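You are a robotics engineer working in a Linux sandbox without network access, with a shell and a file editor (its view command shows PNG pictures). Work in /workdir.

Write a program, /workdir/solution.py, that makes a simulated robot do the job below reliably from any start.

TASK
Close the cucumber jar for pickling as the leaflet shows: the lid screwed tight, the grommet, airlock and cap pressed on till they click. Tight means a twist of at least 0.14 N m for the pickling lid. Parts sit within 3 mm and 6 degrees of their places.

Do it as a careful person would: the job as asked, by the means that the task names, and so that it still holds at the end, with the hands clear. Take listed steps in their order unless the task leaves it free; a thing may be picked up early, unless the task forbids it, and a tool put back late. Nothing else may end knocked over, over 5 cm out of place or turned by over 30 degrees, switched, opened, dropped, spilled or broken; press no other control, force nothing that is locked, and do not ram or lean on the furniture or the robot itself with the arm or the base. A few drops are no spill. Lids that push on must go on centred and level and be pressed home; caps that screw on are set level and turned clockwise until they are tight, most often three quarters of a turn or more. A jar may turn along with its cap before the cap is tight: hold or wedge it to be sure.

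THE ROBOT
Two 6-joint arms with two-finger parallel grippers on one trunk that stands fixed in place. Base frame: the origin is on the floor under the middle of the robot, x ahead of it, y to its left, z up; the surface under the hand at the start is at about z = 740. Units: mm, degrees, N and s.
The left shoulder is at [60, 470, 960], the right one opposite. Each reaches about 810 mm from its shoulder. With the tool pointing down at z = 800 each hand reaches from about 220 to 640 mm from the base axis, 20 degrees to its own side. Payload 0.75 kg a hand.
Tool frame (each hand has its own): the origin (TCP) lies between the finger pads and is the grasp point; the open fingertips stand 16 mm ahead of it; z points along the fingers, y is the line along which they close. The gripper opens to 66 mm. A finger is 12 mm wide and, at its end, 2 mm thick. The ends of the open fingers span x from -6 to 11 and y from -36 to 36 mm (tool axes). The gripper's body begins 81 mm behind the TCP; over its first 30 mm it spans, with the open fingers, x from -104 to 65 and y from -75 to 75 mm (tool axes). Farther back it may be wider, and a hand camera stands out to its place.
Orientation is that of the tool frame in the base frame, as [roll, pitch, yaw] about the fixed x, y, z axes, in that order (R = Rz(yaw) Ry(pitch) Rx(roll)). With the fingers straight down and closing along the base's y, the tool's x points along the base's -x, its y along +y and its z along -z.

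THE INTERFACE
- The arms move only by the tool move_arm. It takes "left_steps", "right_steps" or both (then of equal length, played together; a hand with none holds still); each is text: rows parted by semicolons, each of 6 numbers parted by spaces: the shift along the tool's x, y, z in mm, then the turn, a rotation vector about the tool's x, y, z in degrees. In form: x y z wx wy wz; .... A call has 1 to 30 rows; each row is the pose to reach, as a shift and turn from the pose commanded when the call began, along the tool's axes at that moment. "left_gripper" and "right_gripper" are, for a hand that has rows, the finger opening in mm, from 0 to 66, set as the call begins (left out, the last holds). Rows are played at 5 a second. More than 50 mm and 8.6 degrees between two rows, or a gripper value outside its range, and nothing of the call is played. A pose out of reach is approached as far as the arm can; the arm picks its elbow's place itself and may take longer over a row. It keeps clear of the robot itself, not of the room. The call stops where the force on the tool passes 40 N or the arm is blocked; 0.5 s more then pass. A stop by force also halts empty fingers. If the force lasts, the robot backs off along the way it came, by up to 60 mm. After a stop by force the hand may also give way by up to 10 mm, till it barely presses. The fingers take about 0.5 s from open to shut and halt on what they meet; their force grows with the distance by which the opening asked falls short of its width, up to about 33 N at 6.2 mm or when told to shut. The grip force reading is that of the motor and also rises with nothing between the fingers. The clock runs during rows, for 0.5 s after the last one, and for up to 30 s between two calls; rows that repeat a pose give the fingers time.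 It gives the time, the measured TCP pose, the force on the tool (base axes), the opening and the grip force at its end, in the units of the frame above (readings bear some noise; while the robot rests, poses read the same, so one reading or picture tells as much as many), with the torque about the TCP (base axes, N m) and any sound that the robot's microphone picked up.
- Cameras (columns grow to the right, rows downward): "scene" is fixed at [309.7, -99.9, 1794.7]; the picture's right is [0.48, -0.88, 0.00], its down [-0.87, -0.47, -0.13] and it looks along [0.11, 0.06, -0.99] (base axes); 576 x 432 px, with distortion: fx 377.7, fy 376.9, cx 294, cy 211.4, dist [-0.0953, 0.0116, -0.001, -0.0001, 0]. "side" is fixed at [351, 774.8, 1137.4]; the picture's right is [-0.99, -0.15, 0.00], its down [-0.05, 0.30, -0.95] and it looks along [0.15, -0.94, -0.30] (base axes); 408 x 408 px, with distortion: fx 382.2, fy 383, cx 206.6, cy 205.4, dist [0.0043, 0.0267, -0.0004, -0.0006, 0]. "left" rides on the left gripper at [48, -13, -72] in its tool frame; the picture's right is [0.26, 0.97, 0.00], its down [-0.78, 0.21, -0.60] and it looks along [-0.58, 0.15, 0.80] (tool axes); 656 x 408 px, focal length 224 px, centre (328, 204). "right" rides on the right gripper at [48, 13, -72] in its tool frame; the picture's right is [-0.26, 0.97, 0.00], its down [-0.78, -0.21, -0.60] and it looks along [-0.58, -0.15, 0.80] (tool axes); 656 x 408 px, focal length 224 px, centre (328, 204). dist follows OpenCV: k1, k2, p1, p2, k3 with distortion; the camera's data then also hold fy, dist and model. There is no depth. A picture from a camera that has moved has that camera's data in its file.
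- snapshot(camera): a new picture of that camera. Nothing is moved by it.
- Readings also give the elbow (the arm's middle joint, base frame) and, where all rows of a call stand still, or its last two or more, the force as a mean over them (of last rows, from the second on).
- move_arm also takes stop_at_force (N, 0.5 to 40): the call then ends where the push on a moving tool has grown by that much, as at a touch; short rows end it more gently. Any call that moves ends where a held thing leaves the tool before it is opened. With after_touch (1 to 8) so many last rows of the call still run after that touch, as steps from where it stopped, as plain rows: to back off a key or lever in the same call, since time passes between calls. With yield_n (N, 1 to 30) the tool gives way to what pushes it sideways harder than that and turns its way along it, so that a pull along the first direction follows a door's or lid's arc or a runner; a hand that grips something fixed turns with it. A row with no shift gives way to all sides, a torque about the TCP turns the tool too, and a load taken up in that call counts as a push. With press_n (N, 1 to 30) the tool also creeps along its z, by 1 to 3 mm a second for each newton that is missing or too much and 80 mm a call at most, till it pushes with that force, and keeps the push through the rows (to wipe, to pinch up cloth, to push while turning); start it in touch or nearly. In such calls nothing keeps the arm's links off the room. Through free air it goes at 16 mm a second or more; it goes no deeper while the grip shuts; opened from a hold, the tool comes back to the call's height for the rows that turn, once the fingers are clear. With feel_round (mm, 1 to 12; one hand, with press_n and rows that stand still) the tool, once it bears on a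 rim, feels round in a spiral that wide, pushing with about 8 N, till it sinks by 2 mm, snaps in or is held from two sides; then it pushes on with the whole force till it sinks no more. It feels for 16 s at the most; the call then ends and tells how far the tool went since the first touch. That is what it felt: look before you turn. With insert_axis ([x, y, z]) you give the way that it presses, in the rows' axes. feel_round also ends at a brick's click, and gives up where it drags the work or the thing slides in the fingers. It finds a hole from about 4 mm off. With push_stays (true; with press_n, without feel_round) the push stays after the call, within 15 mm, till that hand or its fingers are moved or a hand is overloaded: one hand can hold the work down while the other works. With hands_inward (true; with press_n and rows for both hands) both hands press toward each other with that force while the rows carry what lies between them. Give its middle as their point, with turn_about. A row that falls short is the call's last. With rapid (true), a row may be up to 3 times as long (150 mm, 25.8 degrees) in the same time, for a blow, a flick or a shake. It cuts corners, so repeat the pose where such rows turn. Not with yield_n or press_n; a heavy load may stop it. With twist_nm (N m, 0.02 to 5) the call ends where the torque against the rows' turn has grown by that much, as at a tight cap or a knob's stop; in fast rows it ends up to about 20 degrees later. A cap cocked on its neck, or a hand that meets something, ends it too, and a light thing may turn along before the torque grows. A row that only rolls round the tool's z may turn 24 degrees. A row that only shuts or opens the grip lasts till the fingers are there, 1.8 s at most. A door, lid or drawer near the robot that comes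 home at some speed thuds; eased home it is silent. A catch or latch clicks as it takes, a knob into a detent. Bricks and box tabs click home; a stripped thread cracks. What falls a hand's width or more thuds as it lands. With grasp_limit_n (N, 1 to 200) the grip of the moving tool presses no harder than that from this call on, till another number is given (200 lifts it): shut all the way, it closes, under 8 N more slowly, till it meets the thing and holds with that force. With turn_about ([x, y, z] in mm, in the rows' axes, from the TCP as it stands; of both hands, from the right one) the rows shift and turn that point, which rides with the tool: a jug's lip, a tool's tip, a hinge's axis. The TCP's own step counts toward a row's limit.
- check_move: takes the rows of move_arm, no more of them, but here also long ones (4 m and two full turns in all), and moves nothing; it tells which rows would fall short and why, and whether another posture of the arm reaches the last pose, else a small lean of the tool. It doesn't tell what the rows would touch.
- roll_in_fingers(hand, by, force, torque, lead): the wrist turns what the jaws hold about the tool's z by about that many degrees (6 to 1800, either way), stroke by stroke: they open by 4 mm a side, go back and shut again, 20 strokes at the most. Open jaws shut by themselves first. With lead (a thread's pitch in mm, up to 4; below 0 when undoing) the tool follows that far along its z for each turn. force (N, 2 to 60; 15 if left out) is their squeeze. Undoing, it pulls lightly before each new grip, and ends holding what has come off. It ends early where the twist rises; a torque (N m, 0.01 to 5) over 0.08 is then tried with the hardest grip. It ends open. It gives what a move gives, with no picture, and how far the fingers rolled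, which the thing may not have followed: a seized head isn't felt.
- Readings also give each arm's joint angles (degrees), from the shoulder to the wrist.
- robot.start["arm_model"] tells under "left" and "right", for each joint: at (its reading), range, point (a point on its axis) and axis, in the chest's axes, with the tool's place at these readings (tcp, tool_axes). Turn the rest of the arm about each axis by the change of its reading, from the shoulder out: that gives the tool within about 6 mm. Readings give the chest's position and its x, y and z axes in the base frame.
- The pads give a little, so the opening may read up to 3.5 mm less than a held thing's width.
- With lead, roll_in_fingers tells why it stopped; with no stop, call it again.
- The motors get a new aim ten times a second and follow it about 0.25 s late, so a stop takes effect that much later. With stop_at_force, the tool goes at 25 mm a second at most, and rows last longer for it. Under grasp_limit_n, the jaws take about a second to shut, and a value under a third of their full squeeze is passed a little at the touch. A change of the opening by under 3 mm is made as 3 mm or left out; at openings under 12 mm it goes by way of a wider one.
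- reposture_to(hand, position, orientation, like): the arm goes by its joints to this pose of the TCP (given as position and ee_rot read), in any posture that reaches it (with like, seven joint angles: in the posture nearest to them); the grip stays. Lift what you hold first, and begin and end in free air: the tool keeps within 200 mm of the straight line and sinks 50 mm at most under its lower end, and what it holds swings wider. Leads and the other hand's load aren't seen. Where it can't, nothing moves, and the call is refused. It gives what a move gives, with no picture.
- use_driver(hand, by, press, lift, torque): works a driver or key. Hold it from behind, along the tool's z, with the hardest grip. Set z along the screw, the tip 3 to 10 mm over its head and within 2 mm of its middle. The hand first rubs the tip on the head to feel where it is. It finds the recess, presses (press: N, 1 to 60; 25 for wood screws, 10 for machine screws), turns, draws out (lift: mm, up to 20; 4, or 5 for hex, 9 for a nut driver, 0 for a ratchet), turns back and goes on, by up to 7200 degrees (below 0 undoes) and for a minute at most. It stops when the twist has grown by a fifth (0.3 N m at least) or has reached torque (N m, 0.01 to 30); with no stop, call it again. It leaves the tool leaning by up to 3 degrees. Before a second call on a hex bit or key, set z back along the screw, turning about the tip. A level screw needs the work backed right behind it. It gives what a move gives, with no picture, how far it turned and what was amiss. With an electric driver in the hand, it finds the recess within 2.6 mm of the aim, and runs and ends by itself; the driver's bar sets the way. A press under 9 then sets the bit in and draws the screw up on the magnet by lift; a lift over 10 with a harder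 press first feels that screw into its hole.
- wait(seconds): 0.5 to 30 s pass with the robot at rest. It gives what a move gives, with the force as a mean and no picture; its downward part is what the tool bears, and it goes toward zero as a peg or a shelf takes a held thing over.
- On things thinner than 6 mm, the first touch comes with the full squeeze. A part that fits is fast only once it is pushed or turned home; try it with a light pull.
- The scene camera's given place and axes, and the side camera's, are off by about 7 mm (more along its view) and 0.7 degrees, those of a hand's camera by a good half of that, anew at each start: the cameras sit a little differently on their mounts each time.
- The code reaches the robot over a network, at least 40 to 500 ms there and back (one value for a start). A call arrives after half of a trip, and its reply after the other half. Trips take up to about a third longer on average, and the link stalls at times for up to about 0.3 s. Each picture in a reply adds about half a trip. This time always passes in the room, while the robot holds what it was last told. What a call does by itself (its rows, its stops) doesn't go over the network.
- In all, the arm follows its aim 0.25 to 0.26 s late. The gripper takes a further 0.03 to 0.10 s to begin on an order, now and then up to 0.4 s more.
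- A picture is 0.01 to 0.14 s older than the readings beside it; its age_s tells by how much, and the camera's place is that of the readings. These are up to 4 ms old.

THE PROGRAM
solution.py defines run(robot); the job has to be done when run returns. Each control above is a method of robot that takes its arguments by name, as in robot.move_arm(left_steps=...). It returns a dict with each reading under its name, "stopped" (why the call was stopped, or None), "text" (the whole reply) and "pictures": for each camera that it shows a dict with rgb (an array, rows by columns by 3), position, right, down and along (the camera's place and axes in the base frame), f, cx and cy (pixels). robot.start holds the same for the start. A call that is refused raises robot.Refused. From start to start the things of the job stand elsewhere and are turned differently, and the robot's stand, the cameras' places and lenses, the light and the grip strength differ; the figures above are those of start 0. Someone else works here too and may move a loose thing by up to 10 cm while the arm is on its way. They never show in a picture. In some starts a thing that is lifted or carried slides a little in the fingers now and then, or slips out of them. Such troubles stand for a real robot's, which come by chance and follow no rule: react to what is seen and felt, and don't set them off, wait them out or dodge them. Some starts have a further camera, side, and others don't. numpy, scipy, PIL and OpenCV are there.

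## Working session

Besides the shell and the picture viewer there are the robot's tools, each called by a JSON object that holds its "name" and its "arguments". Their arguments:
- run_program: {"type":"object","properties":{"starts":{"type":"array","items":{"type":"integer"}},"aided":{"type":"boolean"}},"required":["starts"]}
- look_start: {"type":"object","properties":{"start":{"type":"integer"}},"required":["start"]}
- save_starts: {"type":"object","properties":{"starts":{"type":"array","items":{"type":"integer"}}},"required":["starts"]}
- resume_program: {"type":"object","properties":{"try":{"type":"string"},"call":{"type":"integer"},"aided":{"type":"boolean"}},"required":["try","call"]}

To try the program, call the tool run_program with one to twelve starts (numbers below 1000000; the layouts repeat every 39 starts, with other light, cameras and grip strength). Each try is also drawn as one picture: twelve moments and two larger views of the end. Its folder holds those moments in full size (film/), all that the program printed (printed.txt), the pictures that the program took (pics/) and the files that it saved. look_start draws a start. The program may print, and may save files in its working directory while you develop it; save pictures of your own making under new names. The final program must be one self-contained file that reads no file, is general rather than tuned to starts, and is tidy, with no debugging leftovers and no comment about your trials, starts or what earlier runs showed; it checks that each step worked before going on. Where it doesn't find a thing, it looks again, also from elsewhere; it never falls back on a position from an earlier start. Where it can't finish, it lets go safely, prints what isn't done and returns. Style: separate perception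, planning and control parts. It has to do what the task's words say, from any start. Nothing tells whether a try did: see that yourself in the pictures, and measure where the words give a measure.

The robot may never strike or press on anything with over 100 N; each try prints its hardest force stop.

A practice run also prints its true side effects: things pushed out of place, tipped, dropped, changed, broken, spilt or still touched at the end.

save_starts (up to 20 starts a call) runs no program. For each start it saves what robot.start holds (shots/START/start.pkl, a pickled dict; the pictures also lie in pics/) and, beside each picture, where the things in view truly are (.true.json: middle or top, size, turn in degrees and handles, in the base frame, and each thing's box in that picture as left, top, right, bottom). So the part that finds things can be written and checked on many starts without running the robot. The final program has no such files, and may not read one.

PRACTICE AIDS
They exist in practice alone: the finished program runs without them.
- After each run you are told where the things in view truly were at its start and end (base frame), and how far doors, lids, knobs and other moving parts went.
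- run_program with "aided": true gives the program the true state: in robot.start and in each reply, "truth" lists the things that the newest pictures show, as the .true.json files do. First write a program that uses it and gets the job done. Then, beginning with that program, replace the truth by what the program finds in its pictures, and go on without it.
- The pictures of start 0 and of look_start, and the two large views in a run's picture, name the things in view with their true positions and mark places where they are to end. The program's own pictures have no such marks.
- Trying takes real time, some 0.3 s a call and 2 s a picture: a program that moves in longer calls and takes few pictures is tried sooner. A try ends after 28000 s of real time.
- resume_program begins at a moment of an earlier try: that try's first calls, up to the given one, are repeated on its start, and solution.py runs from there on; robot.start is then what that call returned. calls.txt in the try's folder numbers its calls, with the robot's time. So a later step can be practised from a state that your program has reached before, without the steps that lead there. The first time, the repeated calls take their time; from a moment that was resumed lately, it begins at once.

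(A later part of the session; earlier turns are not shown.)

```bash
cd /workdir && cat dev/src/25_world.py dev/src/15_parts.py
```

```text
@dataclass(frozen=True)
class Leaflet:
    """The leaflet's foot line on the table: its middle and the way that the sheet leans."""
    foot: np.ndarray
    away: np.ndarray
    half_width: float


def find_leaflet(view, things):
    grid = np.stack(np.meshgrid(np.arange(380.0, 900, 4), np.arange(-520.0, 520, 4), [TABLE_Z]),
                    axis=-1)[:, :, 0]
    white = sample(view.likeness(WHITE_COLOUR) * view.free_of(things), view.project(grid)) > 0.3
    white = cv2.morphologyEx(white.astype(np.uint8), cv2.MORPH_OPEN, np.ones((3, 3)))
    white = cv2.morphologyEx(white, cv2.MORPH_CLOSE, np.ones((5, 5)))
    count, labels, stats, _ = cv2.connectedComponentsWithStats(white)
    if count < 2 or stats[1:, cv2.CC_STAT_AREA].max() < 400:
        return None
    cells = grid[labels == 1 + np.argmax(stats[1:, cv2.CC_STAT_AREA])]

    def front(away):
        return cells[cells @ away < np.percentile(cells @ away, 0.3) + 20]

    away = max(about(2, np.arange(-40.0, 41))[:, :, 0], key=lambda way: len(front(way)))
    across = np.cross(UP, away)
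    low, high = np.percentile(front(away) @ across, [0, 100])
    foot = away * np.min(front(away) @ away) + across * (low + high) / 2 + TABLE_Z * UP
    return Leaflet(foot, away, max((high - low) / 2, 210.0))


class World:
    """Where the things are: those on the table, and the stack of parts in and on the jar."""

    GUIDES = (PRESS, WEIGHT, LID, FLOAT, CAP)

    def __init__(self):
        self.rig = Rig()
        self.things, self.marks, self.stack, self.leaflet = {}, {}, [JAR], None

    def others(self, *shapes):
        return [thing for shape, thing in self.things.items() if shape not in shapes]

    def put(self, thing):
        """Records a new pose; earlier sightings of the part no longer tell where it is."""
        self.things[thing.shape] = thing
        self.marks.pop(thing.shape, None)

    def remove(self, shape):
        self.things.pop(shape, None)
        self.marks.pop(shape, None)

    @property
    def anchor(self):
        """The part of the stack that shows best where the jar stands."""
        return next(shape for shape in (LID, WEIGHT, PRESS, JAR) if shape in self.stack)

    def move_stack(self, anchor):
        """Records a new pose of the anchor; the rest of the stack follows it over the table."""
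        shift = (anchor.foot - self.things.get(anchor.shape, anchor).foot) * LEVEL
        for shape in self.stack:
            self.put(anchor if shape is anchor.shape else self.things[shape].moved(shift))

    def calibrate(self, views):
        """Learns the rig's errors from the fingers and from the parts of the plainest colours.

        Tells whether enough of these parts were in sight.
        """
        rig = self.rig
        rig.forget()
        self.things, self.marks = {}, {}
        for camera in rig.values:
            own = [view for view in views if view.camera == camera]
            rig.wood[camera] = wood_tone(own)
            if camera in SIDES:
                rig.learn_mount(own)
        for view in views:
            rig.aim(view)
        for shape in self.GUIDES:
            found = [(view, *search_table([view], [resting(shape)])) for view in views]
            found = [each for each in found if each[2] > 0.45]
            if len(found) < 2:
                continue
            middles = np.array([thing.middle for _, thing, _ in found])
            votes = np.exp(-(np.linalg.norm(middles - middles[:, None], axis=2) / 80)**2)
            votes = max(votes * [score**2 for _, _, score in found], key=np.sum)
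            self.things[shape] = resting(shape, votes @ middles / votes.sum())
            self.marks[shape] = rig.add_landmark(self.things[shape].middle)
            for (view, thing, _), vote in zip(found, votes):
                if vote > 0.05:
                    rig.add_sighting(view, self.marks[shape], thing)
        if len(self.marks) < 3:
            return False
        self.adjust(views, (20, 8, 3))
        for doubt in (4.0, 1.5):
            rig.sightings = []
            for view in views:
                self.sight(view, self.marks, doubt)
            self.adjust(views)
        return True

    def adjust(self, views, scales=(2.5,)):
        self.rig.adjust(scales)
        for shape, mark in self.marks.items():
            thing = self.things[shape]
            self.things[shape] = thing.moved(self.rig.landmarks[mark] - thing.middle)
        for view in views:
            self.rig.aim(view)

    def over_jar(self, thing):
        return JAR in self.things and level_length(thing.middle - self.things[JAR].foot) < 45

    def cover(self, view, thing, held=None):
        """The things that may hide part of this one in a view."""
        def nearer(other):
            if self.over_jar(thing) and self.over_jar(other):
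                return order.index(other.shape) > order.index(thing.shape)
            return (np.linalg.norm((other.middle - view.place)[:2])
                    < np.linalg.norm((thing.middle - view.place)[:2]))

        order = (BLOCK, JAR) + PARTS
        cover = [other for other in self.others(thing.shape) if nearer(other)]
        return cover + ([held.carried(*self.rig.tool(view.camera, view.q))] if held else [])

    def fit(self, view, thing, spread, held=None):
        """The part's outline fitted in a view, or None if it is out of sight there."""
        cover = self.cover(view, thing, held)
        points, _, contour = outline(thing, view.place, 5)
        if np.mean(sample(view.free_of(cover), view.project(points[contour])[None])) < 0.25:
            return None
        return fit_outline(view, thing, spread, cover)

    def fit_either_way(self, views, thing, spread, trust=0.0):
        """Fits in the views that show the part, turned end for end if it lies so and fits better."""
        guesses = [(thing, trust)]
        if abs(thing.axis[2]) < 0.05:
            middle = 2 * skin(thing).mean(axis=0) - thing.middle
            guesses.append((resting(thing.shape, middle, -thing.axis), 0.0))
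        options = []
        for guess, merit in guesses:
            fits = {view: fit for view in views if (fit := self.fit(view, guess, spread))}
            merit += sum(fit.support**2 for fit in fits.values())
            if thing.shape is AIRLOCK:
                merit += sum(stem_contrast(view, fit.thing) for view, fit in fits.items())
            options.append((merit, list(fits.values())))
        return max(options, key=lambda option: option[0])[1]

    def sight(self, view, shapes, doubt):
        """Adds what a view shows of the landmarks to the calibration."""
        for shape in shapes:
            fit = self.fit(view, self.things[shape], spread_of(doubt, doubt))
            if fit and fit.good:
                self.rig.add_sighting(view, self.marks[shape], fit.thing, fit.information)

    def identify(self, thing, views):
        """Of all the ways that a part may rest at this place, the one that fits best, or None."""
        options = []
        for pose in table_poses(thing.shape, thing.shape.leans, thing.middle):
            fits = [self.fit(view, pose, spread_of(4, 1.2, 0, 6 * pose.lying)) for view in views]
            options.append([fit for fit in fits if fit])
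        fits = max(options, key=lambda fits: sum(map(Fit.evidence, fits)))
        fit = max(fits, key=Fit.evidence, default=None)
        return fit.thing if fit and fit.good else None

    def search(self, poses, views):
        """Looks all over the table for a part in one of these poses; gives it as found, or None."""
        shape = poses[0].shape
        taken = self.others(shape, *(self.stack if shape in self.stack else ()))
        thing, score = search_table(views, poses, taken)
        if score < 0.3:
            return None
        if shape is BLOCK:
            return thing
        fits = self.fit_either_way(views, thing, spread_of(4, 0.5, 0, 8 * thing.lying))
        found = [fit.thing for fit in fits if fit.good]
        if not found:
            return self.identify(thing, views) if len(poses) > 1 else None
        axis = unit(np.median([each.axis for each in found], axis=0))
        middle = np.r_[np.median([each.middle for each in found], axis=0)[:2], thing.middle[2]]
        return Thing(shape, middle - axis * shape.height / 2, axis)
TABLE_Z = 740.0


@dataclass(frozen=True)
class Shape:
    """A round part: its section as (radius, height) corners, and the range of its colour.

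    The colour is given against the table's wood, as lowest and highest values of
    log(red / green), log(blue / green) and log(green). Rings are further circles that show
    as edges; of a clear part only they and the flanks do. Haze is how broad its contour looks.
    Leans are the angles from upright at which it can rest on the table, the usual one first.
    """
    name: str
    profile: tuple
    colour: tuple
    rings: tuple = ()
    clear: bool = False
    haze: float = 0.0
    leans: tuple = (0,)

    @property
    def radius(self):
        return max(r for r, _ in self.profile)

    @property
    def height(self):
        return max(z for _, z in self.profile)


WOOD_COLOUR = ((-0.15, -0.2, -1.0), (0.15, 0.24, 0.5))
WHITE_COLOUR = ((-0.42, 0.26, 0.25), (-0.2, 0.55, 1.2))
JAR = Shape("jar", ((0, 0), (47, 0), (47, 125), (41.5, 148), (41.5, 165), (38, 165),
                    (38, 121), (0, 121)),
            ((-0.55, -0.25, -0.9), (-0.22, 0.24, 0.25)),
            rings=((38, 165), (41.5, 165), (43.5, 126.5)), clear=True)
PRESS = Shape("press", ((0, 0), (36, 0), (36, 3), (6.7, 3), (6.7, 36), (5, 38.5), (0, 38.5)),
              ((-1.4, -0.45, -1.0), (-0.58, 0.22, 0.7)), leans=(0, 131))
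WEIGHT = Shape("weight", ((7.3, 0), (34, 0), (34, 13.3), (14.7, 13.3), (14.7, 33.7), (7.3, 33.7)),
               ((-0.9, 0.35, -0.8), (-0.45, 0.7, 0.9)), leans=(0, 133))
LID = Shape("lid", ((8.1, 0), (46.4, 0), (46.4, 17.2), (20.5, 17.2), (20.5, 35.5), (8.1, 35.5)),
            ((-0.42, 0.26, 0.1), (-0.2, 0.55, 1.2)))
GROMMET = Shape("grommet", ((5.2, 0), (7.6, 0), (7.6, 8.2), (12.8, 8.2), (12.8, 16.5), (6.5, 16.5),
                            (5.2, 15.1)),
                ((-0.45, 0.2, -2.6), (-0.05, 0.65, -0.6)), leans=(0, 57, 90, 180))
AIRLOCK = Shape("airlock", ((0, 0), (3.2, 0), (4.2, 2), (4.2, 17.5), (16.5, 30.5), (16.5, 92.3),
                            (14.5, 92.3), (14.5, 31.5), (0, 31.5)),
                ((-0.42, 0.22, -0.4), (-0.15, 0.52, 0.42)),
                rings=((16.8, 59.6), (16.8, 60.9)), haze=1.0, leans=(90, 180))
FLOAT = Shape("float", ((0, 0), (11.5, 0), (11.5, 39.4), (9.5, 41.6), (0, 41.6)),
              ((-0.4, -1.8, -0.7), (0.1, -0.32, 1.0)), leans=(0, 90, 180))
CAP = Shape("cap", ((0, 10), (17.7, 10), (17.7, 0), (20, 0), (20, 10.5), (18.8, 12), (0, 12)),
            ((0.22, 0.1, -1.3), (1.3, 0.6, 0.6)), leans=(0, 90, 180))
BLOCK = Shape("block", ((0, 0), (45, 0), (45, 28), (0, 28)),     # a cylinder round its corners
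              ((-0.27, -0.03, 0.3), (-0.08, 0.2, 0.9)))
PARTS = (PRESS, WEIGHT, LID, GROMMET, AIRLOCK, FLOAT, CAP)


@dataclass(frozen=True)
class Thing:
    """A part in a pose: the middle of its underside and the direction of its axis."""
    shape: Shape
    foot: np.ndarray
    axis: np.ndarray = field(default_factory=UP.copy)

    def at(self, height):
        return self.foot + height * self.axis

    @property
    def middle(self):
        return self.at(self.shape.height / 2)

    @property
    def lying(self):
        return abs(self.axis[2]) < 0.95

    @property
    def frame(self):
        """Axes round its own one that change little when it is turned a little on the table."""
        if self.lying:
            return about(2, bearing(self.axis)) @ about(1, angle_between(self.axis, UP))
        return frame_along(self.axis)

    def moved(self, shift):
        return replace(self, foot=self.foot + shift)

    def carried(self, place, axes):
        """This thing, given in a frame with that place and those axes, in the outer frame."""
        return Thing(self.shape, place + axes @ self.foot, axes @ self.axis)

    def seen_from(self, place, axes):
        return self.carried(-place @ axes, axes.T)

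    def points(self, radius, height, angle):
        local = np.stack(np.broadcast_arrays(radius * np.cos(angle), radius * np.sin(angle),
                                             height), axis=-1)
        return self.foot + local @ frame_along(self.axis).T

    def hull(self, count=12):
        """Points round each corner of the section."""
        radius, height = np.array(self.shape.profile, float).T[:, :, None]
        return self.points(radius, height, np.linspace(0, 2 * np.pi, count, endpoint=False))


def resting(shape, xy=(0.0, 0.0), axis=UP):
    """The part on the table, its middle over xy."""
    thing = Thing(shape, -axis * shape.height / 2, axis)
    return thing.moved(np.r_[xy[0], xy[1], TABLE_Z - thing.hull(72)[..., 2].min()])


def table_poses(shape, leans, xy=(0.0, 0.0), count=24):
    """The part on the table at each of these leans, in so many headings."""
    return [resting(shape, xy, about(2, heading) @ about(1, lean)[:, 2]) for lean in leans
            for heading in np.arange(count if lean % 180 else 1) * 360 / count]
```

```bash
cd /workdir && cat dev/src/40_control.py dev/dbg.py; ls /tmp/mock/23 | head -5; tail -30 /tmp/mock/23/log.txt | cut -c1-200
```

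```text
# =============================================================================================
# Control: moving the soft arms
# =============================================================================================

JOINT_STIFFNESS = np.array([1.4, 4.4, 4.1, 1.5, 2.0, 1.0])         # N m per degree
JOINT_FRICTION = np.array([0.22, 0.68, 0.38, 0.06, 0.06, 0.22])    # in degrees of command
ROW_SHIFT, ROW_TURN, MOST_ROWS = 45.0, 8.0, 30
SETTLING_TIME = 0.3            # pictures lag, and an arm still sways when its move ends


def gravity_lead(q):
    """How far the command has to lead the joints to bear the arm's weight."""
    upper, fore = np.sin(np.radians([q[1] + 11.0, q[1] + q[2]]))
    return np.array([0.0, -1.15 * upper - 0.45 * fore, -0.35 * fore, 0.0, -0.25, 0.0])


def push_lead(side, q, push, point):
    """How far the command has to lead for a point of the tool to push straight down."""
    return -push * np.degrees(arm_jacobian(side, q, point)[2]) / 1000 / JOINT_STIFFNESS


def row_lengths(side, path):
    """How many rows of the greatest length it takes from each point of a joint path to the next."""
    _, _, tcp, axes = arm_chain(side, path)
    shift = np.linalg.norm(np.diff(tcp, axis=0), axis=1)
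    swing = np.linalg.norm(rotvec_of(axes[1:] @ np.swapaxes(axes[:-1], 1, 2)), axis=1)
    return np.maximum(shift / ROW_SHIFT, swing / ROW_TURN) + 1e-9


def interpolated(path, marks, at):
    """The joint angles at some marks, of a path whose points have the given marks."""
    return np.column_stack([np.interp(at, marks, joint) for joint in np.transpose(path)])


def in_reach(path):
    if not np.isfinite(path).all():
        raise Trouble("a pose is out of reach")


class Arm:
    """One arm's readings, and the joint angles that it is thought to be commanded to."""

    def __init__(self, side, reply):
        self.side = side
        self.read(reply)
        self.mounts = []           # where each picture put the camera in the tool frame
        self.bias = np.zeros(6)    # the lead that is needed beyond gravity_lead
        self.restart()

    def restart(self):
        """At the start and after a stop, the arm is commanded to stay where it is."""
        self.command = self.holding(self.q)
        self.drag = np.zeros(6)    # how far each joint's friction is taken up, from -1 to 1

    def read(self, reply):
        axes = Rotation.from_euler("xyz", reply[self.side + "_ee_rot"], degrees=True).as_matrix()
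        self.q = arm_joints(self.side, np.array(reply[self.side + "_position"], float), axes)
        self.opening = reply[self.side + "_grip_width"]
        self.squeeze = reply[self.side + "_grip_force"]
        self.force = np.array(reply.get(self.side + "_mean force", reply[self.side + "_ft_force"]))
        self.torque = np.array(reply[self.side + "_torque"], float)

    def read_view(self, view):
        """A picture brings no readings, but its camera's given pose tells the joint angles."""
        axes = view.given_axes @ hand_camera(self.side)[1].T
        self.mounts.append((view.given_place - arm_chain(self.side, self.q)[2]) @ axes)
        tcp = view.given_place - axes @ np.median(self.mounts, axis=0)
        self.q = arm_joints(self.side, tcp, axes)
        view.q, view.opening = self.q, self.opening

    def holding(self, q):
        """The command under which the joints rest at q without any strain."""
        return q + gravity_lead(q) + self.bias

    def learn_bias(self):
        self.bias += 0.5 * (self.command - JOINT_FRICTION * self.drag - self.holding(self.q))

    def steps(self, commands):
        """The rows that take the command through these joint angles; they then count as sent."""
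        _, _, tcp, axes = arm_chain(self.side, np.vstack([self.command, commands]))
        rows = np.hstack([(tcp[1:] - tcp[0]) @ axes[0], rotvec_of(axes[0].T @ axes[1:])])
        for change in np.diff(np.vstack([self.command, commands]), axis=0):
            self.drag = np.clip(self.drag + change / JOINT_FRICTION, -1, 1)
        self.command = np.array(commands[-1])
        return "; ".join(" ".join(f"{value:.3f}" for value in row) for row in rows)

    def commands_along(self, path, push=0.0, point=(0.0, 0.0, 0.0)):
        """Commands for a joint path, led by what weight, friction and a push will hold back."""
        commands = []
        for before, q in zip([self.q, *path], path):
            lead = push_lead(self.side, q, push, point)
            way = np.tanh((q - before + np.clip(lead, -0.3, 0.3)) / 0.2)
            commands.append(self.holding(q) + lead + JOINT_FRICTION * way)
        return commands


class Body:
    """The robot's two arms, its cameras and its microphone."""

    def __init__(self, robot):
        self.robot = robot
        self.arms = {side: Arm(side, robot.start) for side in SIDES}
        self.clicks = 0            # how many fits were heard to snap in and not to pop out again
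        self.leaning = False       # whether an arm leant on something during the last move
        self.slipping = False      # whether that move ended as a held thing left its place

    def listen(self, reply):
        heard = str(reply.get("heard"))
        self.clicks += heard.count("snap") + heard.count("click") - heard.count("pop")
        return reply

    def send(self, commands, opening=None, **options):
        """Plays joint commands, given for each arm that moves; tells why they stopped, if so."""
        paths = {side: in_reach([self.arms[side].command, *rows]) for side, rows in commands.items()}
        lengths = np.max([row_lengths(side, path) for side, path in paths.items()], axis=0)
        marks = np.concatenate([row + np.linspace(0, 1, int(length / 1.04) + 2)[1:]
                                for row, length in enumerate(lengths)])
        self.leaning = False
        for batch in np.array_split(marks, (len(marks) - 1) // MOST_ROWS + 1):
            for side, path in paths.items():
                rows = interpolated(path, np.arange(len(path)), batch)
                options[side + "_steps"] = self.arms[side].steps(rows)
                if opening is not None:
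                    options[side + "_gripper"] = float(opening)
            reply = self.listen(self.robot.move_arm(**options))
            self.leaning |= "leant on" in reply["text"]
            self.slipping = "left the tool" in str(reply["stopped"])
            for arm in self.arms.values():
                arm.read(reply)
            if reply["stopped"]:
                for side in paths:
                    self.arms[side].restart()
                return reply["stopped"]
        return None

    def travel(self, paths, opening=None):
        """Moves one arm or both through free air along joint paths, easing into the end."""
        fine, marks = {}, {}
        for side, path in paths.items():
            corners = [self.arms[side].command, *self.arms[side].commands_along(in_reach(path))]
            fine[side] = np.vstack([np.linspace(a, b, 40) for a, b in zip(corners, corners[1:])])
            marks[side] = np.r_[0.0, np.cumsum(row_lengths(side, fine[side]))]
        length = max(0.3, *(each[-1] for each in marks.values()))
        rows = int(np.ceil(length + 0.6))
        shares = np.r_[np.linspace(0, 1 - min(0.25 / length, 0.4), rows + 1)[1:], 1.0]
        stopped = self.send({side: interpolated(fine[side], marks[side], shares * marks[side][-1])
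                             for side in paths}, opening)
        if stopped:
            raise Trouble(f"the arm did not get there: {stopped}")
        for side in paths:
            self.arms[side].learn_bias()

    def bear(self, side, path, push, point, **options):
        """Follows a fine joint path while a point of the tool pushes straight down."""
        arm = self.arms[side]
        commands = arm.commands_along(in_reach(path), push, point)
        return self.send({side: [(arm.command + commands[0]) / 2, *commands]}, **options)

    def relax(self, side):
        """Takes all strain off the joints where they stand."""
        arm = self.arms[side]
        self.send({side: np.linspace(arm.command, arm.holding(arm.q), 4)[1:]})

    def grip(self, side, opening, rows=2, **options):
        self.send({side: [self.arms[side].command] * rows}, opening, **options)

    def miss(self, side, goal, point):
        """How far a point of the tool is from where it would be at the goal's joint angles."""
        _, _, tcp, axes = arm_chain(side, in_reach([goal, self.arms[side].q]))
        return np.subtract(*(tcp + axes @ point))

    def nudge(self, side, goal, point, height_weight=0.7):
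        """Moves a point of the tool a short way to its goal, sparing joints that would reverse."""
        arm = self.arms[side]
        slope = arm_jacobian(side, arm.q, point)
        weights = np.array([2.0, 2.0, height_weight, 1.2, 1.2, 0.3])
        wanted = np.r_[self.miss(side, goal, point), slope[3:] @ (goal - arm.q)] * weights
        slope = slope * weights[:, None]
        options = []
        for used in product((0, 1), repeat=3):
            part = slope * np.r_[used, 1, 1, 1]
            change = np.linalg.solve(part.T @ part + 0.3 * np.eye(6), part.T @ wanted)
            slack = np.tanh(np.abs(change) / 0.03) * JOINT_FRICTION * (np.sign(change) - arm.drag)
            doubt = part * (0.25 * np.abs(slack) + 0.06)
            options.append((np.sum((wanted - part @ change)**2) + np.sum(doubt**2), change + slack))
        change = min(options, key=lambda option: option[0])[1]
        rows = int(np.linalg.norm(wanted[:3] / weights[:3]) / 8) + 1
        shares = np.r_[1:rows + 1, rows] / rows
        stopped = self.send({side: arm.command + np.outer(shares, change)})
        if stopped and not self.slipping:
            raise Trouble(f"the hand has met something: {stopped}")

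    def picture(self, camera):
        time.sleep(SETTLING_TIME)
        view = View(camera, self.listen(self.robot.snapshot(camera=camera))["pictures"][camera])
        if camera in SIDES:
            self.arms[camera].read_view(view)
        return view
import os as _os, time as _time, traceback as _tb
NAME={'jar':'cucumber jar','press':'pickle press','weight':'pickling weight','lid':'pickling lid','grommet':'grommet','airlock':'airlock','float':'airlock float','cap':'airlock cap','block':'airlock block'}
DBG=dict(t=0,pic=0,ims={},robot=None)
def log(*a): print('%3d %5.1f'%(DBG['robot'].n,DBG['t']),*a,file=DBG['f'],flush=True)
def _wrap(cls,name,after=None,before=None):
    f=getattr(cls,name)
    def g(*a,**k):
        if before: before(*a,**k)
        r=f(*a,**k)
        if after: after(r,*a,**k)
        return r
    setattr(cls,name,g)
def tilt_of(h): return np.degrees(np.arctan2(-h.axis[0],-h.axis[2]))
def _sent(st,b,commands,opening=None,**k):
    r=DBG['robot'].last; DBG['t']=r['time_s']; side=list(commands)[0]; a=b.arms[side]; p=arm_chain(side,a.q)[2]
    ex={k:str(v)[:90] for k,v in r.items() if k in('heard','stopped') and v is not None}
    log('  mv',side[0],len(commands[side]),'p',p.round(1),'F',a.force.round(1),'tz',a.torque[2],'g',a.opening,a.squeeze,{k:v for k,v in k.items() if not k.endswith(('steps','gripper','_n'))} or '',ex or '')
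_wrap(Body,'send',_sent)
_fit=fit_outline
def fit_outline(view,guess,spread,cover=()):
    f=_fit(view,guess,spread,cover)
    if getattr(view,'n',0) and view.pixel_size(guess.middle)<1.0:
        d=f.thing.foot-guess.foot
        if _sys._getframe(2).f_code.co_name!='sight' and not {'identify','agreed_pose'}&set((_sys._getframe(2).f_code.co_name,_sys._getframe(3).f_code.co_name,_sys._getframe(1).f_code.co_name)): log('    fit p%d'%view.n,guess.shape.name,'%.2f/%.2f/%.2f'%(f.support,f.visible,f.colour),'d',d.round(1),'%.1f deg'%angle_between(f.thing.axis,guess.axis),'foot',f.thing.foot.round(1),'' if f.good else 'BAD')
        im=DBG['ims'].setdefault(view.n,{}); DBG['ims'].pop(view.n-40,0); im[guess.shape.name]=(view.project(outline(f.thing,view.place,4*view.pixel_size(guess.middle))[0]),f.good)
        out=np.clip(255*(view.image/255)**.8,0,255).astype(np.uint8)[:,:,::-1].copy()
        for uv,good in im.values():
            for x,y in np.round(uv).astype(int):
                if 0<=x<out.shape[1] and 0<=y<out.shape[0]: out[y,x]=(255,0,255) if good else (0,0,255)
        cv2.putText(out,str(view.n),(3,14),0,.5,(255,255,0),1); cv2.imwrite('p%03d.png'%view.n,out)
    return f
def _pic(v,b,c):
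    if DBG.get('on'): v.n=DBG['robot'].n; cv2.imwrite('p%03d.png'%v.n,np.clip(v.image,0,255).astype(np.uint8)[:,:,::-1])
_wrap(Body,'picture',_pic)
_wrap(Skills,'survey',lambda r,j:(DBG.update(on=1),log('SURVEY',*['%s %s'%(k.name,t.middle[:2].round()) for k,t in j.world.things.items()])))
_wrap(Skills,'pick',None,lambda j,s:log('PICK',s.held.shape.name,s.side,'tilt %.0f head %.0f cost %.1f'%(tilt_of(s.held),s.heading,s.cost),j.world.things[s.held.shape].middle.round(1)))
_wrap(Skills,'grasp',lambda r,j,s,t:log('HELD',(j.load.foot-s.held.foot).round(1),j.load.axis))
_wrap(Skills,'watch_load',lambda r,j,v,**k:j.hold is DBG['h'] or log('SLID',(j.load.foot-DBG['h'].held.foot).round(1),'%.1f deg'%angle_between(j.load.axis,DBG['h'].held.axis)),lambda j,v,**k:DBG.update(h=j.hold))
for _n in ('sweep','find','find_jar','set_down','centre','put_aside','back_off'): _wrap(Skills,_n,None,lambda *a,_n=_n,**k:log(_n.upper()))
for _n in ('insert','screw','press_home','inspect','find_on_jar','leave'): _wrap(Job,_n,None,lambda *a,_n=_n,**k:log(_n.upper()))
_wrap(Job,'stray',lambda r,j,s:(log('STRAY %.1f'%r,(j.world.things[s].foot-j.world.things[JAR].foot)[:2].round(1))))
_wrap(Job,'lower',lambda r,*a:log('LOWERED',r))
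_wrap(Job,'place',None,lambda j,s:checkpoint(j,s.name))
_wrap(World,'identify',lambda r,w,t,v:log('IDENT',t.shape.name,len(v),r and ('lean %.0f head %.0f'%(angle_between(r.axis,UP),bearing(r.axis)),r.middle.round(1))))
_ap=agreed_pose
def agreed_pose(v,s):
    t=_ap(v,s); log('AGREED',t and (t.foot.round(1),'%.1f deg'%angle_between(t.axis,UP))); return t
def _tr(s,*a): log('TROUBLE',*a)
Trouble.__init__=_tr
def truth(*names):
    T=DBG['robot'].snapshot(camera='scene').get('truth') or []
    log('TRUTH',*['%s %s %s yaw %s tilt %s |'%(n,t['centre'],t['foot_top_z'],t['yaw'],t['tilt']) for n in names for t in T if t['name']==NAME[n]])
class _P(_pk.Pickler):
    def persistent_id(s,o):
        if isinstance(o,Shape): return o.name
        if isinstance(o,Recorder): return 'ROBOT'
    def reducer_override(s,o):
        if isinstance(o,type) and globals().get(o.__name__) is o and o.__module__==Job.__module__: return eval,('__import__("builtins")._G["%s"]'%o.__name__,)
        if isinstance(o,View): return _pk.copyreg._reconstructor if 0 else __import__('copyreg')._reconstructor,(View,object,None),{**o.__dict__,'image':None if o.image is None else np.zeros(o.image.shape[:2]+(0,),np.uint8),'free':None,'cache':{}}
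        return NotImplemented
class _U(_pk.Unpickler):
    def persistent_load(s,n): return DBG['robot'] if n=='ROBOT' else globals()[n.upper()]
__import__('builtins')._G=globals()
def checkpoint(job,tag,extra=None):
    n=DBG['robot'].n; log('CHECKPOINT',tag,'call',n)
    with open('ck_%s.pkl'%tag,'wb') as f: _P(f).dump((job,extra,n))
def restore(path):
    job,extra,DBG['robot'].n=_U(open('/workdir/runs/'+path+'.pkl','rb')).load(); DBG['on']=1
    for a in job.body.arms.values(): a.__dict__.setdefault('mounts',[a.__dict__.get('mount')]*9)
    return job,extra
def begin(robot):
    DBG['f']=open('log.txt','w'); DBG['robot']=Recorder(robot); return DBG['robot']
_wrap(Skills,'step',lambda r,*a,**k:log('    off',r.round(1)))
_wrap(Job,'swing',lambda r,j,*a,**k:log('    swung',r[0].round(0),j.arm.torque[2]))
_wrap(Planner,'stroke',lambda r,*a:log('STROKE',r[0].side,'tilt %.0f head %.0f cost %.1f'%(tilt_of(r[0].held),r[0].heading,r[0].cost),r[1]))
_run=run
def run(robot):
    try: _run(begin(robot))
    except Exception: log('CRASH',_tb.format_exc()); raise
    log('END rss',__import__('resource').getrusage(0).ru_maxrss//1024,'cpu %.0f'%_time.process_time())
log.txt
rec.pkl
113 155.0   mv l 2 p [429.9 112.1 847.7] F [0. 0. 0.] tz 0.0 g 66.0 0.0  
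115 157.4   mv l 5 p [355.1 211.9 844.5] F [0. 0. 0.] tz 0.0 g 66.0 0.0  
116 157.4 IDENT weight 2 ('lean 0 head 0', array([399.8, 120.6, 756.8]))
116 157.4 TROUBLE no grasp brings the weight to the jar
116 157.4 BACK_OFF
117 159.4   mv l 3 p [355.1 211.3 844.4] F [0. 0. 0.] tz 0.0 g 66.0 0.0  
118 161.0   mv l 4 p [356.5 210.1 905.4] F [0. 0. 0.] tz 0.0 g 66.0 0.0  
118 161.0 FIND
119 162.8   mv l 5 p [429.6 111.7 850. ] F [0. 0. 0.] tz 0.0 g 66.0 0.0  
120 162.8 SWEEP
121 164.8   mv l 3 p [430.8 112.2 847.1] F [0. 0. 0.] tz 0.0 g 66.0 0.0  
123 167.2   mv l 5 p [331.1 186.2 843.9] F [0. 0. 0.] tz 0.0 g 66.0 0.0  
124 167.2 IDENT weight 2 ('lean 0 head 0', array([399.8, 120.6, 756.8]))
124 167.2 TROUBLE no grasp brings the weight to the jar
124 167.2 BACK_OFF
125 169.2   mv l 3 p [331.1 186.5 844. ] F [0. 0. 0.] tz 0.0 g 66.0 0.0  
126 170.8   mv l 4 p [330.5 187.1 904. ] F [0. 0. 0.] tz 0.0 g 66.0 0.0  
126 170.8 FIND
127 172.8   mv l 6 p [429.9 111.7 849.3] F [0. 0. 0.] tz 0.0 g 66.0 0.0  
128 172.8 SWEEP
129 174.6   mv l 2 p [430.9 110.5 848.9] F [0. 0. 0.] tz 0.0 g 66.0 0.0  
131 177.0   mv l 5 p [355.2 209.  845.6] F [0. 0. 0.] tz 0.0 g 66.0 0.0  
132 177.0 IDENT weight 2 ('lean 0 head 0', array([399.8, 120.6, 756.8]))
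132 177.0 TROUBLE no grasp brings the weight to the jar
132 177.0 TROUBLE the weight is not in place after 6 attempts
132 177.0 BACK_OFF
133 179.0   mv l 3 p [355.4 209.  845.5] F [0. 0. 0.] tz 0.0 g 66.0 0.0  
134 180.6   mv l 4 p [356.5 207.7 906.3] F [0. 0. 0.] tz 0.0 g 66.0 0.0  
135 183.8   mv l 12 p [ 303.4  539.7 1109.3] F [0. 0. 0.] tz 0.0 g 66.0 0.0  
135 183.8 END rss 136 cpu 17
```

```bash
cd /workdir; grep -n "SURVEY\|DROP\|TROUBLE\|PICK" /tmp/mock/23/log.txt | cut -c1-260 | head -20; cat dev/mock.py | head -90
```

```text
7: 17  19.8 SURVEY jar [300. -27.] press [222. 166.] weight [326. 304.] lid [392. 118.] grommet [ 301. -242.] airlock [433. -77.] float [ 260. -209.] cap [ 239. -286.] block [ 400. -200.]
10: 19  24.4 PICK press left tilt 6 head 205 cost 1.5 [222.  166.  759.2]
21: 29  42.2 DROP press [238. 143. 854.]
25: 32  46.6 TROUBLE the arm did not get there: the held thing left the tool (practice)
29: 34  49.6 TROUBLE the press has slipped out of the fingers
36: 40  58.4 PICK press left tilt -6 head 310 cost 0.6 [234.9 149.  759.2]
99: 81 111.0 PICK weight left tilt 6 head 330 cost 1.3 [326.  304.  756.8]
108: 89 123.0 DROP weight [403. 115. 934.]
112: 92 128.4 TROUBLE the arm did not get there: the held thing left the tool (practice)
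116: 94 131.4 TROUBLE the weight has slipped out of the fingers
123:100 138.0 TROUBLE no grasp brings the weight to the jar
133:108 147.8 TROUBLE no grasp brings the weight to the jar
143:116 157.4 TROUBLE no grasp brings the weight to the jar
153:124 167.2 TROUBLE no grasp brings the weight to the jar
163:132 177.0 TROUBLE no grasp brings the weight to the jar
164:132 177.0 TROUBLE the weight is not in place after 6 attempts
"""Offline smoke test: crude kinematic robot, perception replaced by truth. python3 dev/mock.py 0 1 2 [-v]"""
import sys,os,pickle,traceback,time,io
sys.path.insert(0,'dev'); from load import *
G={'__name__':'solution'}; exec(compile(open('solution.py').read(),'solution.py','exec'),G); globals().update({k:v for k,v in G.items() if not k.startswith('__')})
NM={'cucumber jar':JAR,'pickle press':PRESS,'pickling weight':WEIGHT,'pickling lid':LID,'grommet':GROMMET,'airlock':AIRLOCK,'airlock float':FLOAT,'airlock cap':CAP,'airlock block':BLOCK}
SEATZ={PRESS:862,WEIGHT:865.5,LID:899,GROMMET:920,AIRLOCK:918,FLOAT:950,CAP:1001}
class Mock:
    class Refused(Exception): pass
    def __init__(s,n):
        s.start=pickle.load(open(f'shots/{n}/start.pkl','rb')); T=truth0(n); s.t=0; s.calls=0; s.pics=0; s.things={}; s.rnd=np.random.default_rng(n)
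        for k,sh in NM.items():
            if k in T:
                t=T[k]; ax=about(2,t['yaw']+90)[:,0] if t.get('tilt',0)>45 else UP
                s.things[sh]=resting(sh,t['centre'],ax)
        L=T.get('pickling leaflet'); aw=about(2,L['yaw']+90)[:,0] if L else None
        s.leaflet=Leaflet(np.r_[L['centre'][:2],740]-aw*75,aw,210.) if L else None
        s.q={};s.P={};s.R={};s.g={};s.held={};s.F={};s.tq={};s.turn=0;s.clicked=set();s.hit=set()
        for side in SIDES:
            q=np.delete(s.start[side+'_joint angles'],2); s.q[side]=q; s.P[side],s.R[side]=arm_chain(side,q+gravity_lead(q))[2:]; s.g[side]=66.; s.held[side]=None; s.F[side]=np.zeros(3); s.tq[side]=np.zeros(3)
    def on(s,t): return np.linalg.norm(t.foot[:2]-s.things[JAR].foot[:2])<20 and t.shape is not JAR
    def move_arm(s,**k):
        s.calls+=1; stop=None; text=''; n=0
        for side in SIDES:
            if side+'_steps' not in k: continue
            rows=np.array([r.split() for r in k[side+'_steps'].split(';')],float); n=len(rows); assert n<=30 and np.isfinite(rows).all(),'rows'
            d=np.vstack([np.zeros(6),rows]); Rs=turn(d[:,3:]); rel=rotvec_of(np.swapaxes(Rs[:-1],1,2)@Rs[1:])
            if np.linalg.norm(np.diff(d[:,:3],axis=0),axis=1).max()>50 or np.linalg.norm(rel,axis=1).max()>8.6: raise s.Refused('row too long %s %s'%(np.linalg.norm(np.diff(d[:,:3],axis=0),axis=1).max(),np.linalg.norm(rel,axis=1).max()))
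            tcp,ax=arm_chain(side,s.q[side])[2:]
            if side+'_gripper' in k:
                g=k[side+'_gripper']; assert 0<=g<=66; h=s.held[side]
                if h and g>s.g[side]+1:
                    t=s.things[h.shape]; s.held[side]=None
                    if s.on(t): s.things[h.shape]=Thing(h.shape,np.r_[(t if h.shape in (PRESS,WEIGHT,FLOAT) else s.things[JAR]).foot[:2],s.seat(h.shape)])
                    else: s.things[h.shape]=resting(h.shape,t.middle,UP if t.axis[2]>.9 else t.axis)
                if not s.held[side]:
                    was=s.g[side]; s.g[side]=g
                    for sh,t in s.things.items():
                        if sh in GRIPS and g<2*GRIPS[sh][0].radius-3<was and np.linalg.norm(t.at(GRIPS[sh][0].height)-tcp-ax@[2.5,0,12])<(9.5 if sh is not AIRLOCK else 22) and not (s.held[side] and sh is PRESS):
                            s.held[side]=t.seen_from(tcp,ax); s.g[side]=2*GRIPS[sh][0].radius-1
            P0,R0=s.P[side],s.R[side]
            for row in rows:
                s.P[side],s.R[side]=P0+R0@row[:3],R0@turn(row[3:]); c=arm_joints(side,s.P[side],s.R[side]); assert np.isfinite(c).all(),'out of reach'
                c=c-gravity_lead(s.q[side]*.3+c*.7)+s.rnd.normal(size=6)*[.05,.05,.1,.12,.12,.1]; q0=s.q[side]; q=np.clip(q0,c-JOINT_FRICTION,c+JOINT_FRICTION)
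                tcp,ax=arm_chain(side,q)[2:]; h=s.held[side]; depth=0; top=None
                if h:
                    t=h.carried(tcp,ax); depth=s.seat(h.shape)-t.foot[2] if s.on(t) else 740-t.hull()[...,2].min(); top=h.shape
                elif s.g[side]<30:
                    tip=tcp+ax@[3,0,18]; st=[t for t in s.things.values() if s.on(t) and np.linalg.norm(tip[:2]-t.foot[:2])<35 and s.g[side]<2*GRIPS[t.shape][0].radius-3]
                    if st: t=max(st,key=lambda t:t.at(t.shape.height)[2]); depth=t.at(t.shape.height)[2]-tip[2]; top=t.shape
                s.F[side]=np.zeros(3); s.tq[side]=np.zeros(3)
                if depth>0:
                    s.F[side]=UP*min(depth*(2 if depth<8 else 1),38); q=arm_joints(side,tcp+depth*UP,ax) if depth<4 else (q0 if top is not LID else arm_joints(side,tcp+depth*UP,ax))
                    if top in (GROMMET,AIRLOCK,CAP) and s.F[side][2]>16 and top not in s.clicked and (top is AIRLOCK or not h): s.clicked.add(top); text='sound: click'
                s.q[side]=q
                if h:
                    s.things[h.shape]=t=h.carried(*arm_chain(side,q)[2:])
                    if h.shape is LID and s.on(t) and t.foot[2]<902:
                        s.turn=min(s.turn-rotvec_of(arm_chain(side,q)[3]@arm_chain(side,q0)[3].T)[2],440)
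                        if s.turn==440:
                            s.tq[side]=UP*.32
                            if 'twist_nm' in k: stop='torque'; s.P[side],s.R[side]=arm_chain(side,q+gravity_lead(q))[2:]; break
                pl=s.planner
                others=[t for t in s.things.values() if not (h and t.shape is h.shape)]
                gap=pl.clearance(side,q[None],s.g[side],None,(),others)[0]
                if gap<-4.5: s.hit.add((s.calls,round(gap)))
        s.t+=.2*n+.8
        return s.reply(stop,text)
    def seat(s,sh): return SEATZ[sh]-(max(s.turn,0)/55 if sh is LID else 1.5*(sh in s.clicked))
    def reply(s,stop=None,text=''):
        r=dict(stopped=stop,text=text,time_s=s.t,pictures={})
        if text: r['heard']='snap'
        for side in SIDES:
            tcp,ax=arm_chain(side,s.q[side])[2:]
            r.update({side+'_position':tcp,side+'_ee_rot':Rotation.from_matrix(ax).as_euler('xyz',degrees=True),side+'_grip_width':s.g[side],side+'_grip_force':20.*bool(s.held[side]),side+'_ft_force':s.F[side],side+'_torque':s.tq[side]})
        return r
    def snapshot(s,camera):
        s.pics+=1; s.t+=.6; p=dict(s.start['pictures'][camera])
        if camera in SIDES:
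            tcp,ax=arm_chain(camera,s.q[camera])[2:]; pl,A=hand_camera(camera); A=ax@A; p.update(position=tcp+ax@pl,right=A[:,0],down=A[:,1],along=A[:,2])
        return dict(pictures={camera:p},truth=[])
M=[None]
def calibrate(w,views):
    for c in w.rig.values: w.rig.wood[c]=np.zeros(3,np.float32)
    for v in views: w.rig.aim(v)
    w.things.update(M[0].things); w.leaflet=M[0].leaflet; M[0].planner=Planner(w); return True
def fit(view,guess,spread,cover=()):
    t=M[0].things[guess.shape]; vis=np.mean(sample(view.free_of(cover),view.project(outline(t,view.place,5)[0])[None]))
    if vis<.4 and view.camera in SIDES: M[0].hit.add((M[0].calls,guess.shape.name,round(vis,2)))
    return Fit(t,.9*(np.linalg.norm(t.middle-guess.middle)<15),.9,100,.9,0.,np.eye(3))
def search(w,poses,views): return M[0].things.get(poses[0].shape)
```

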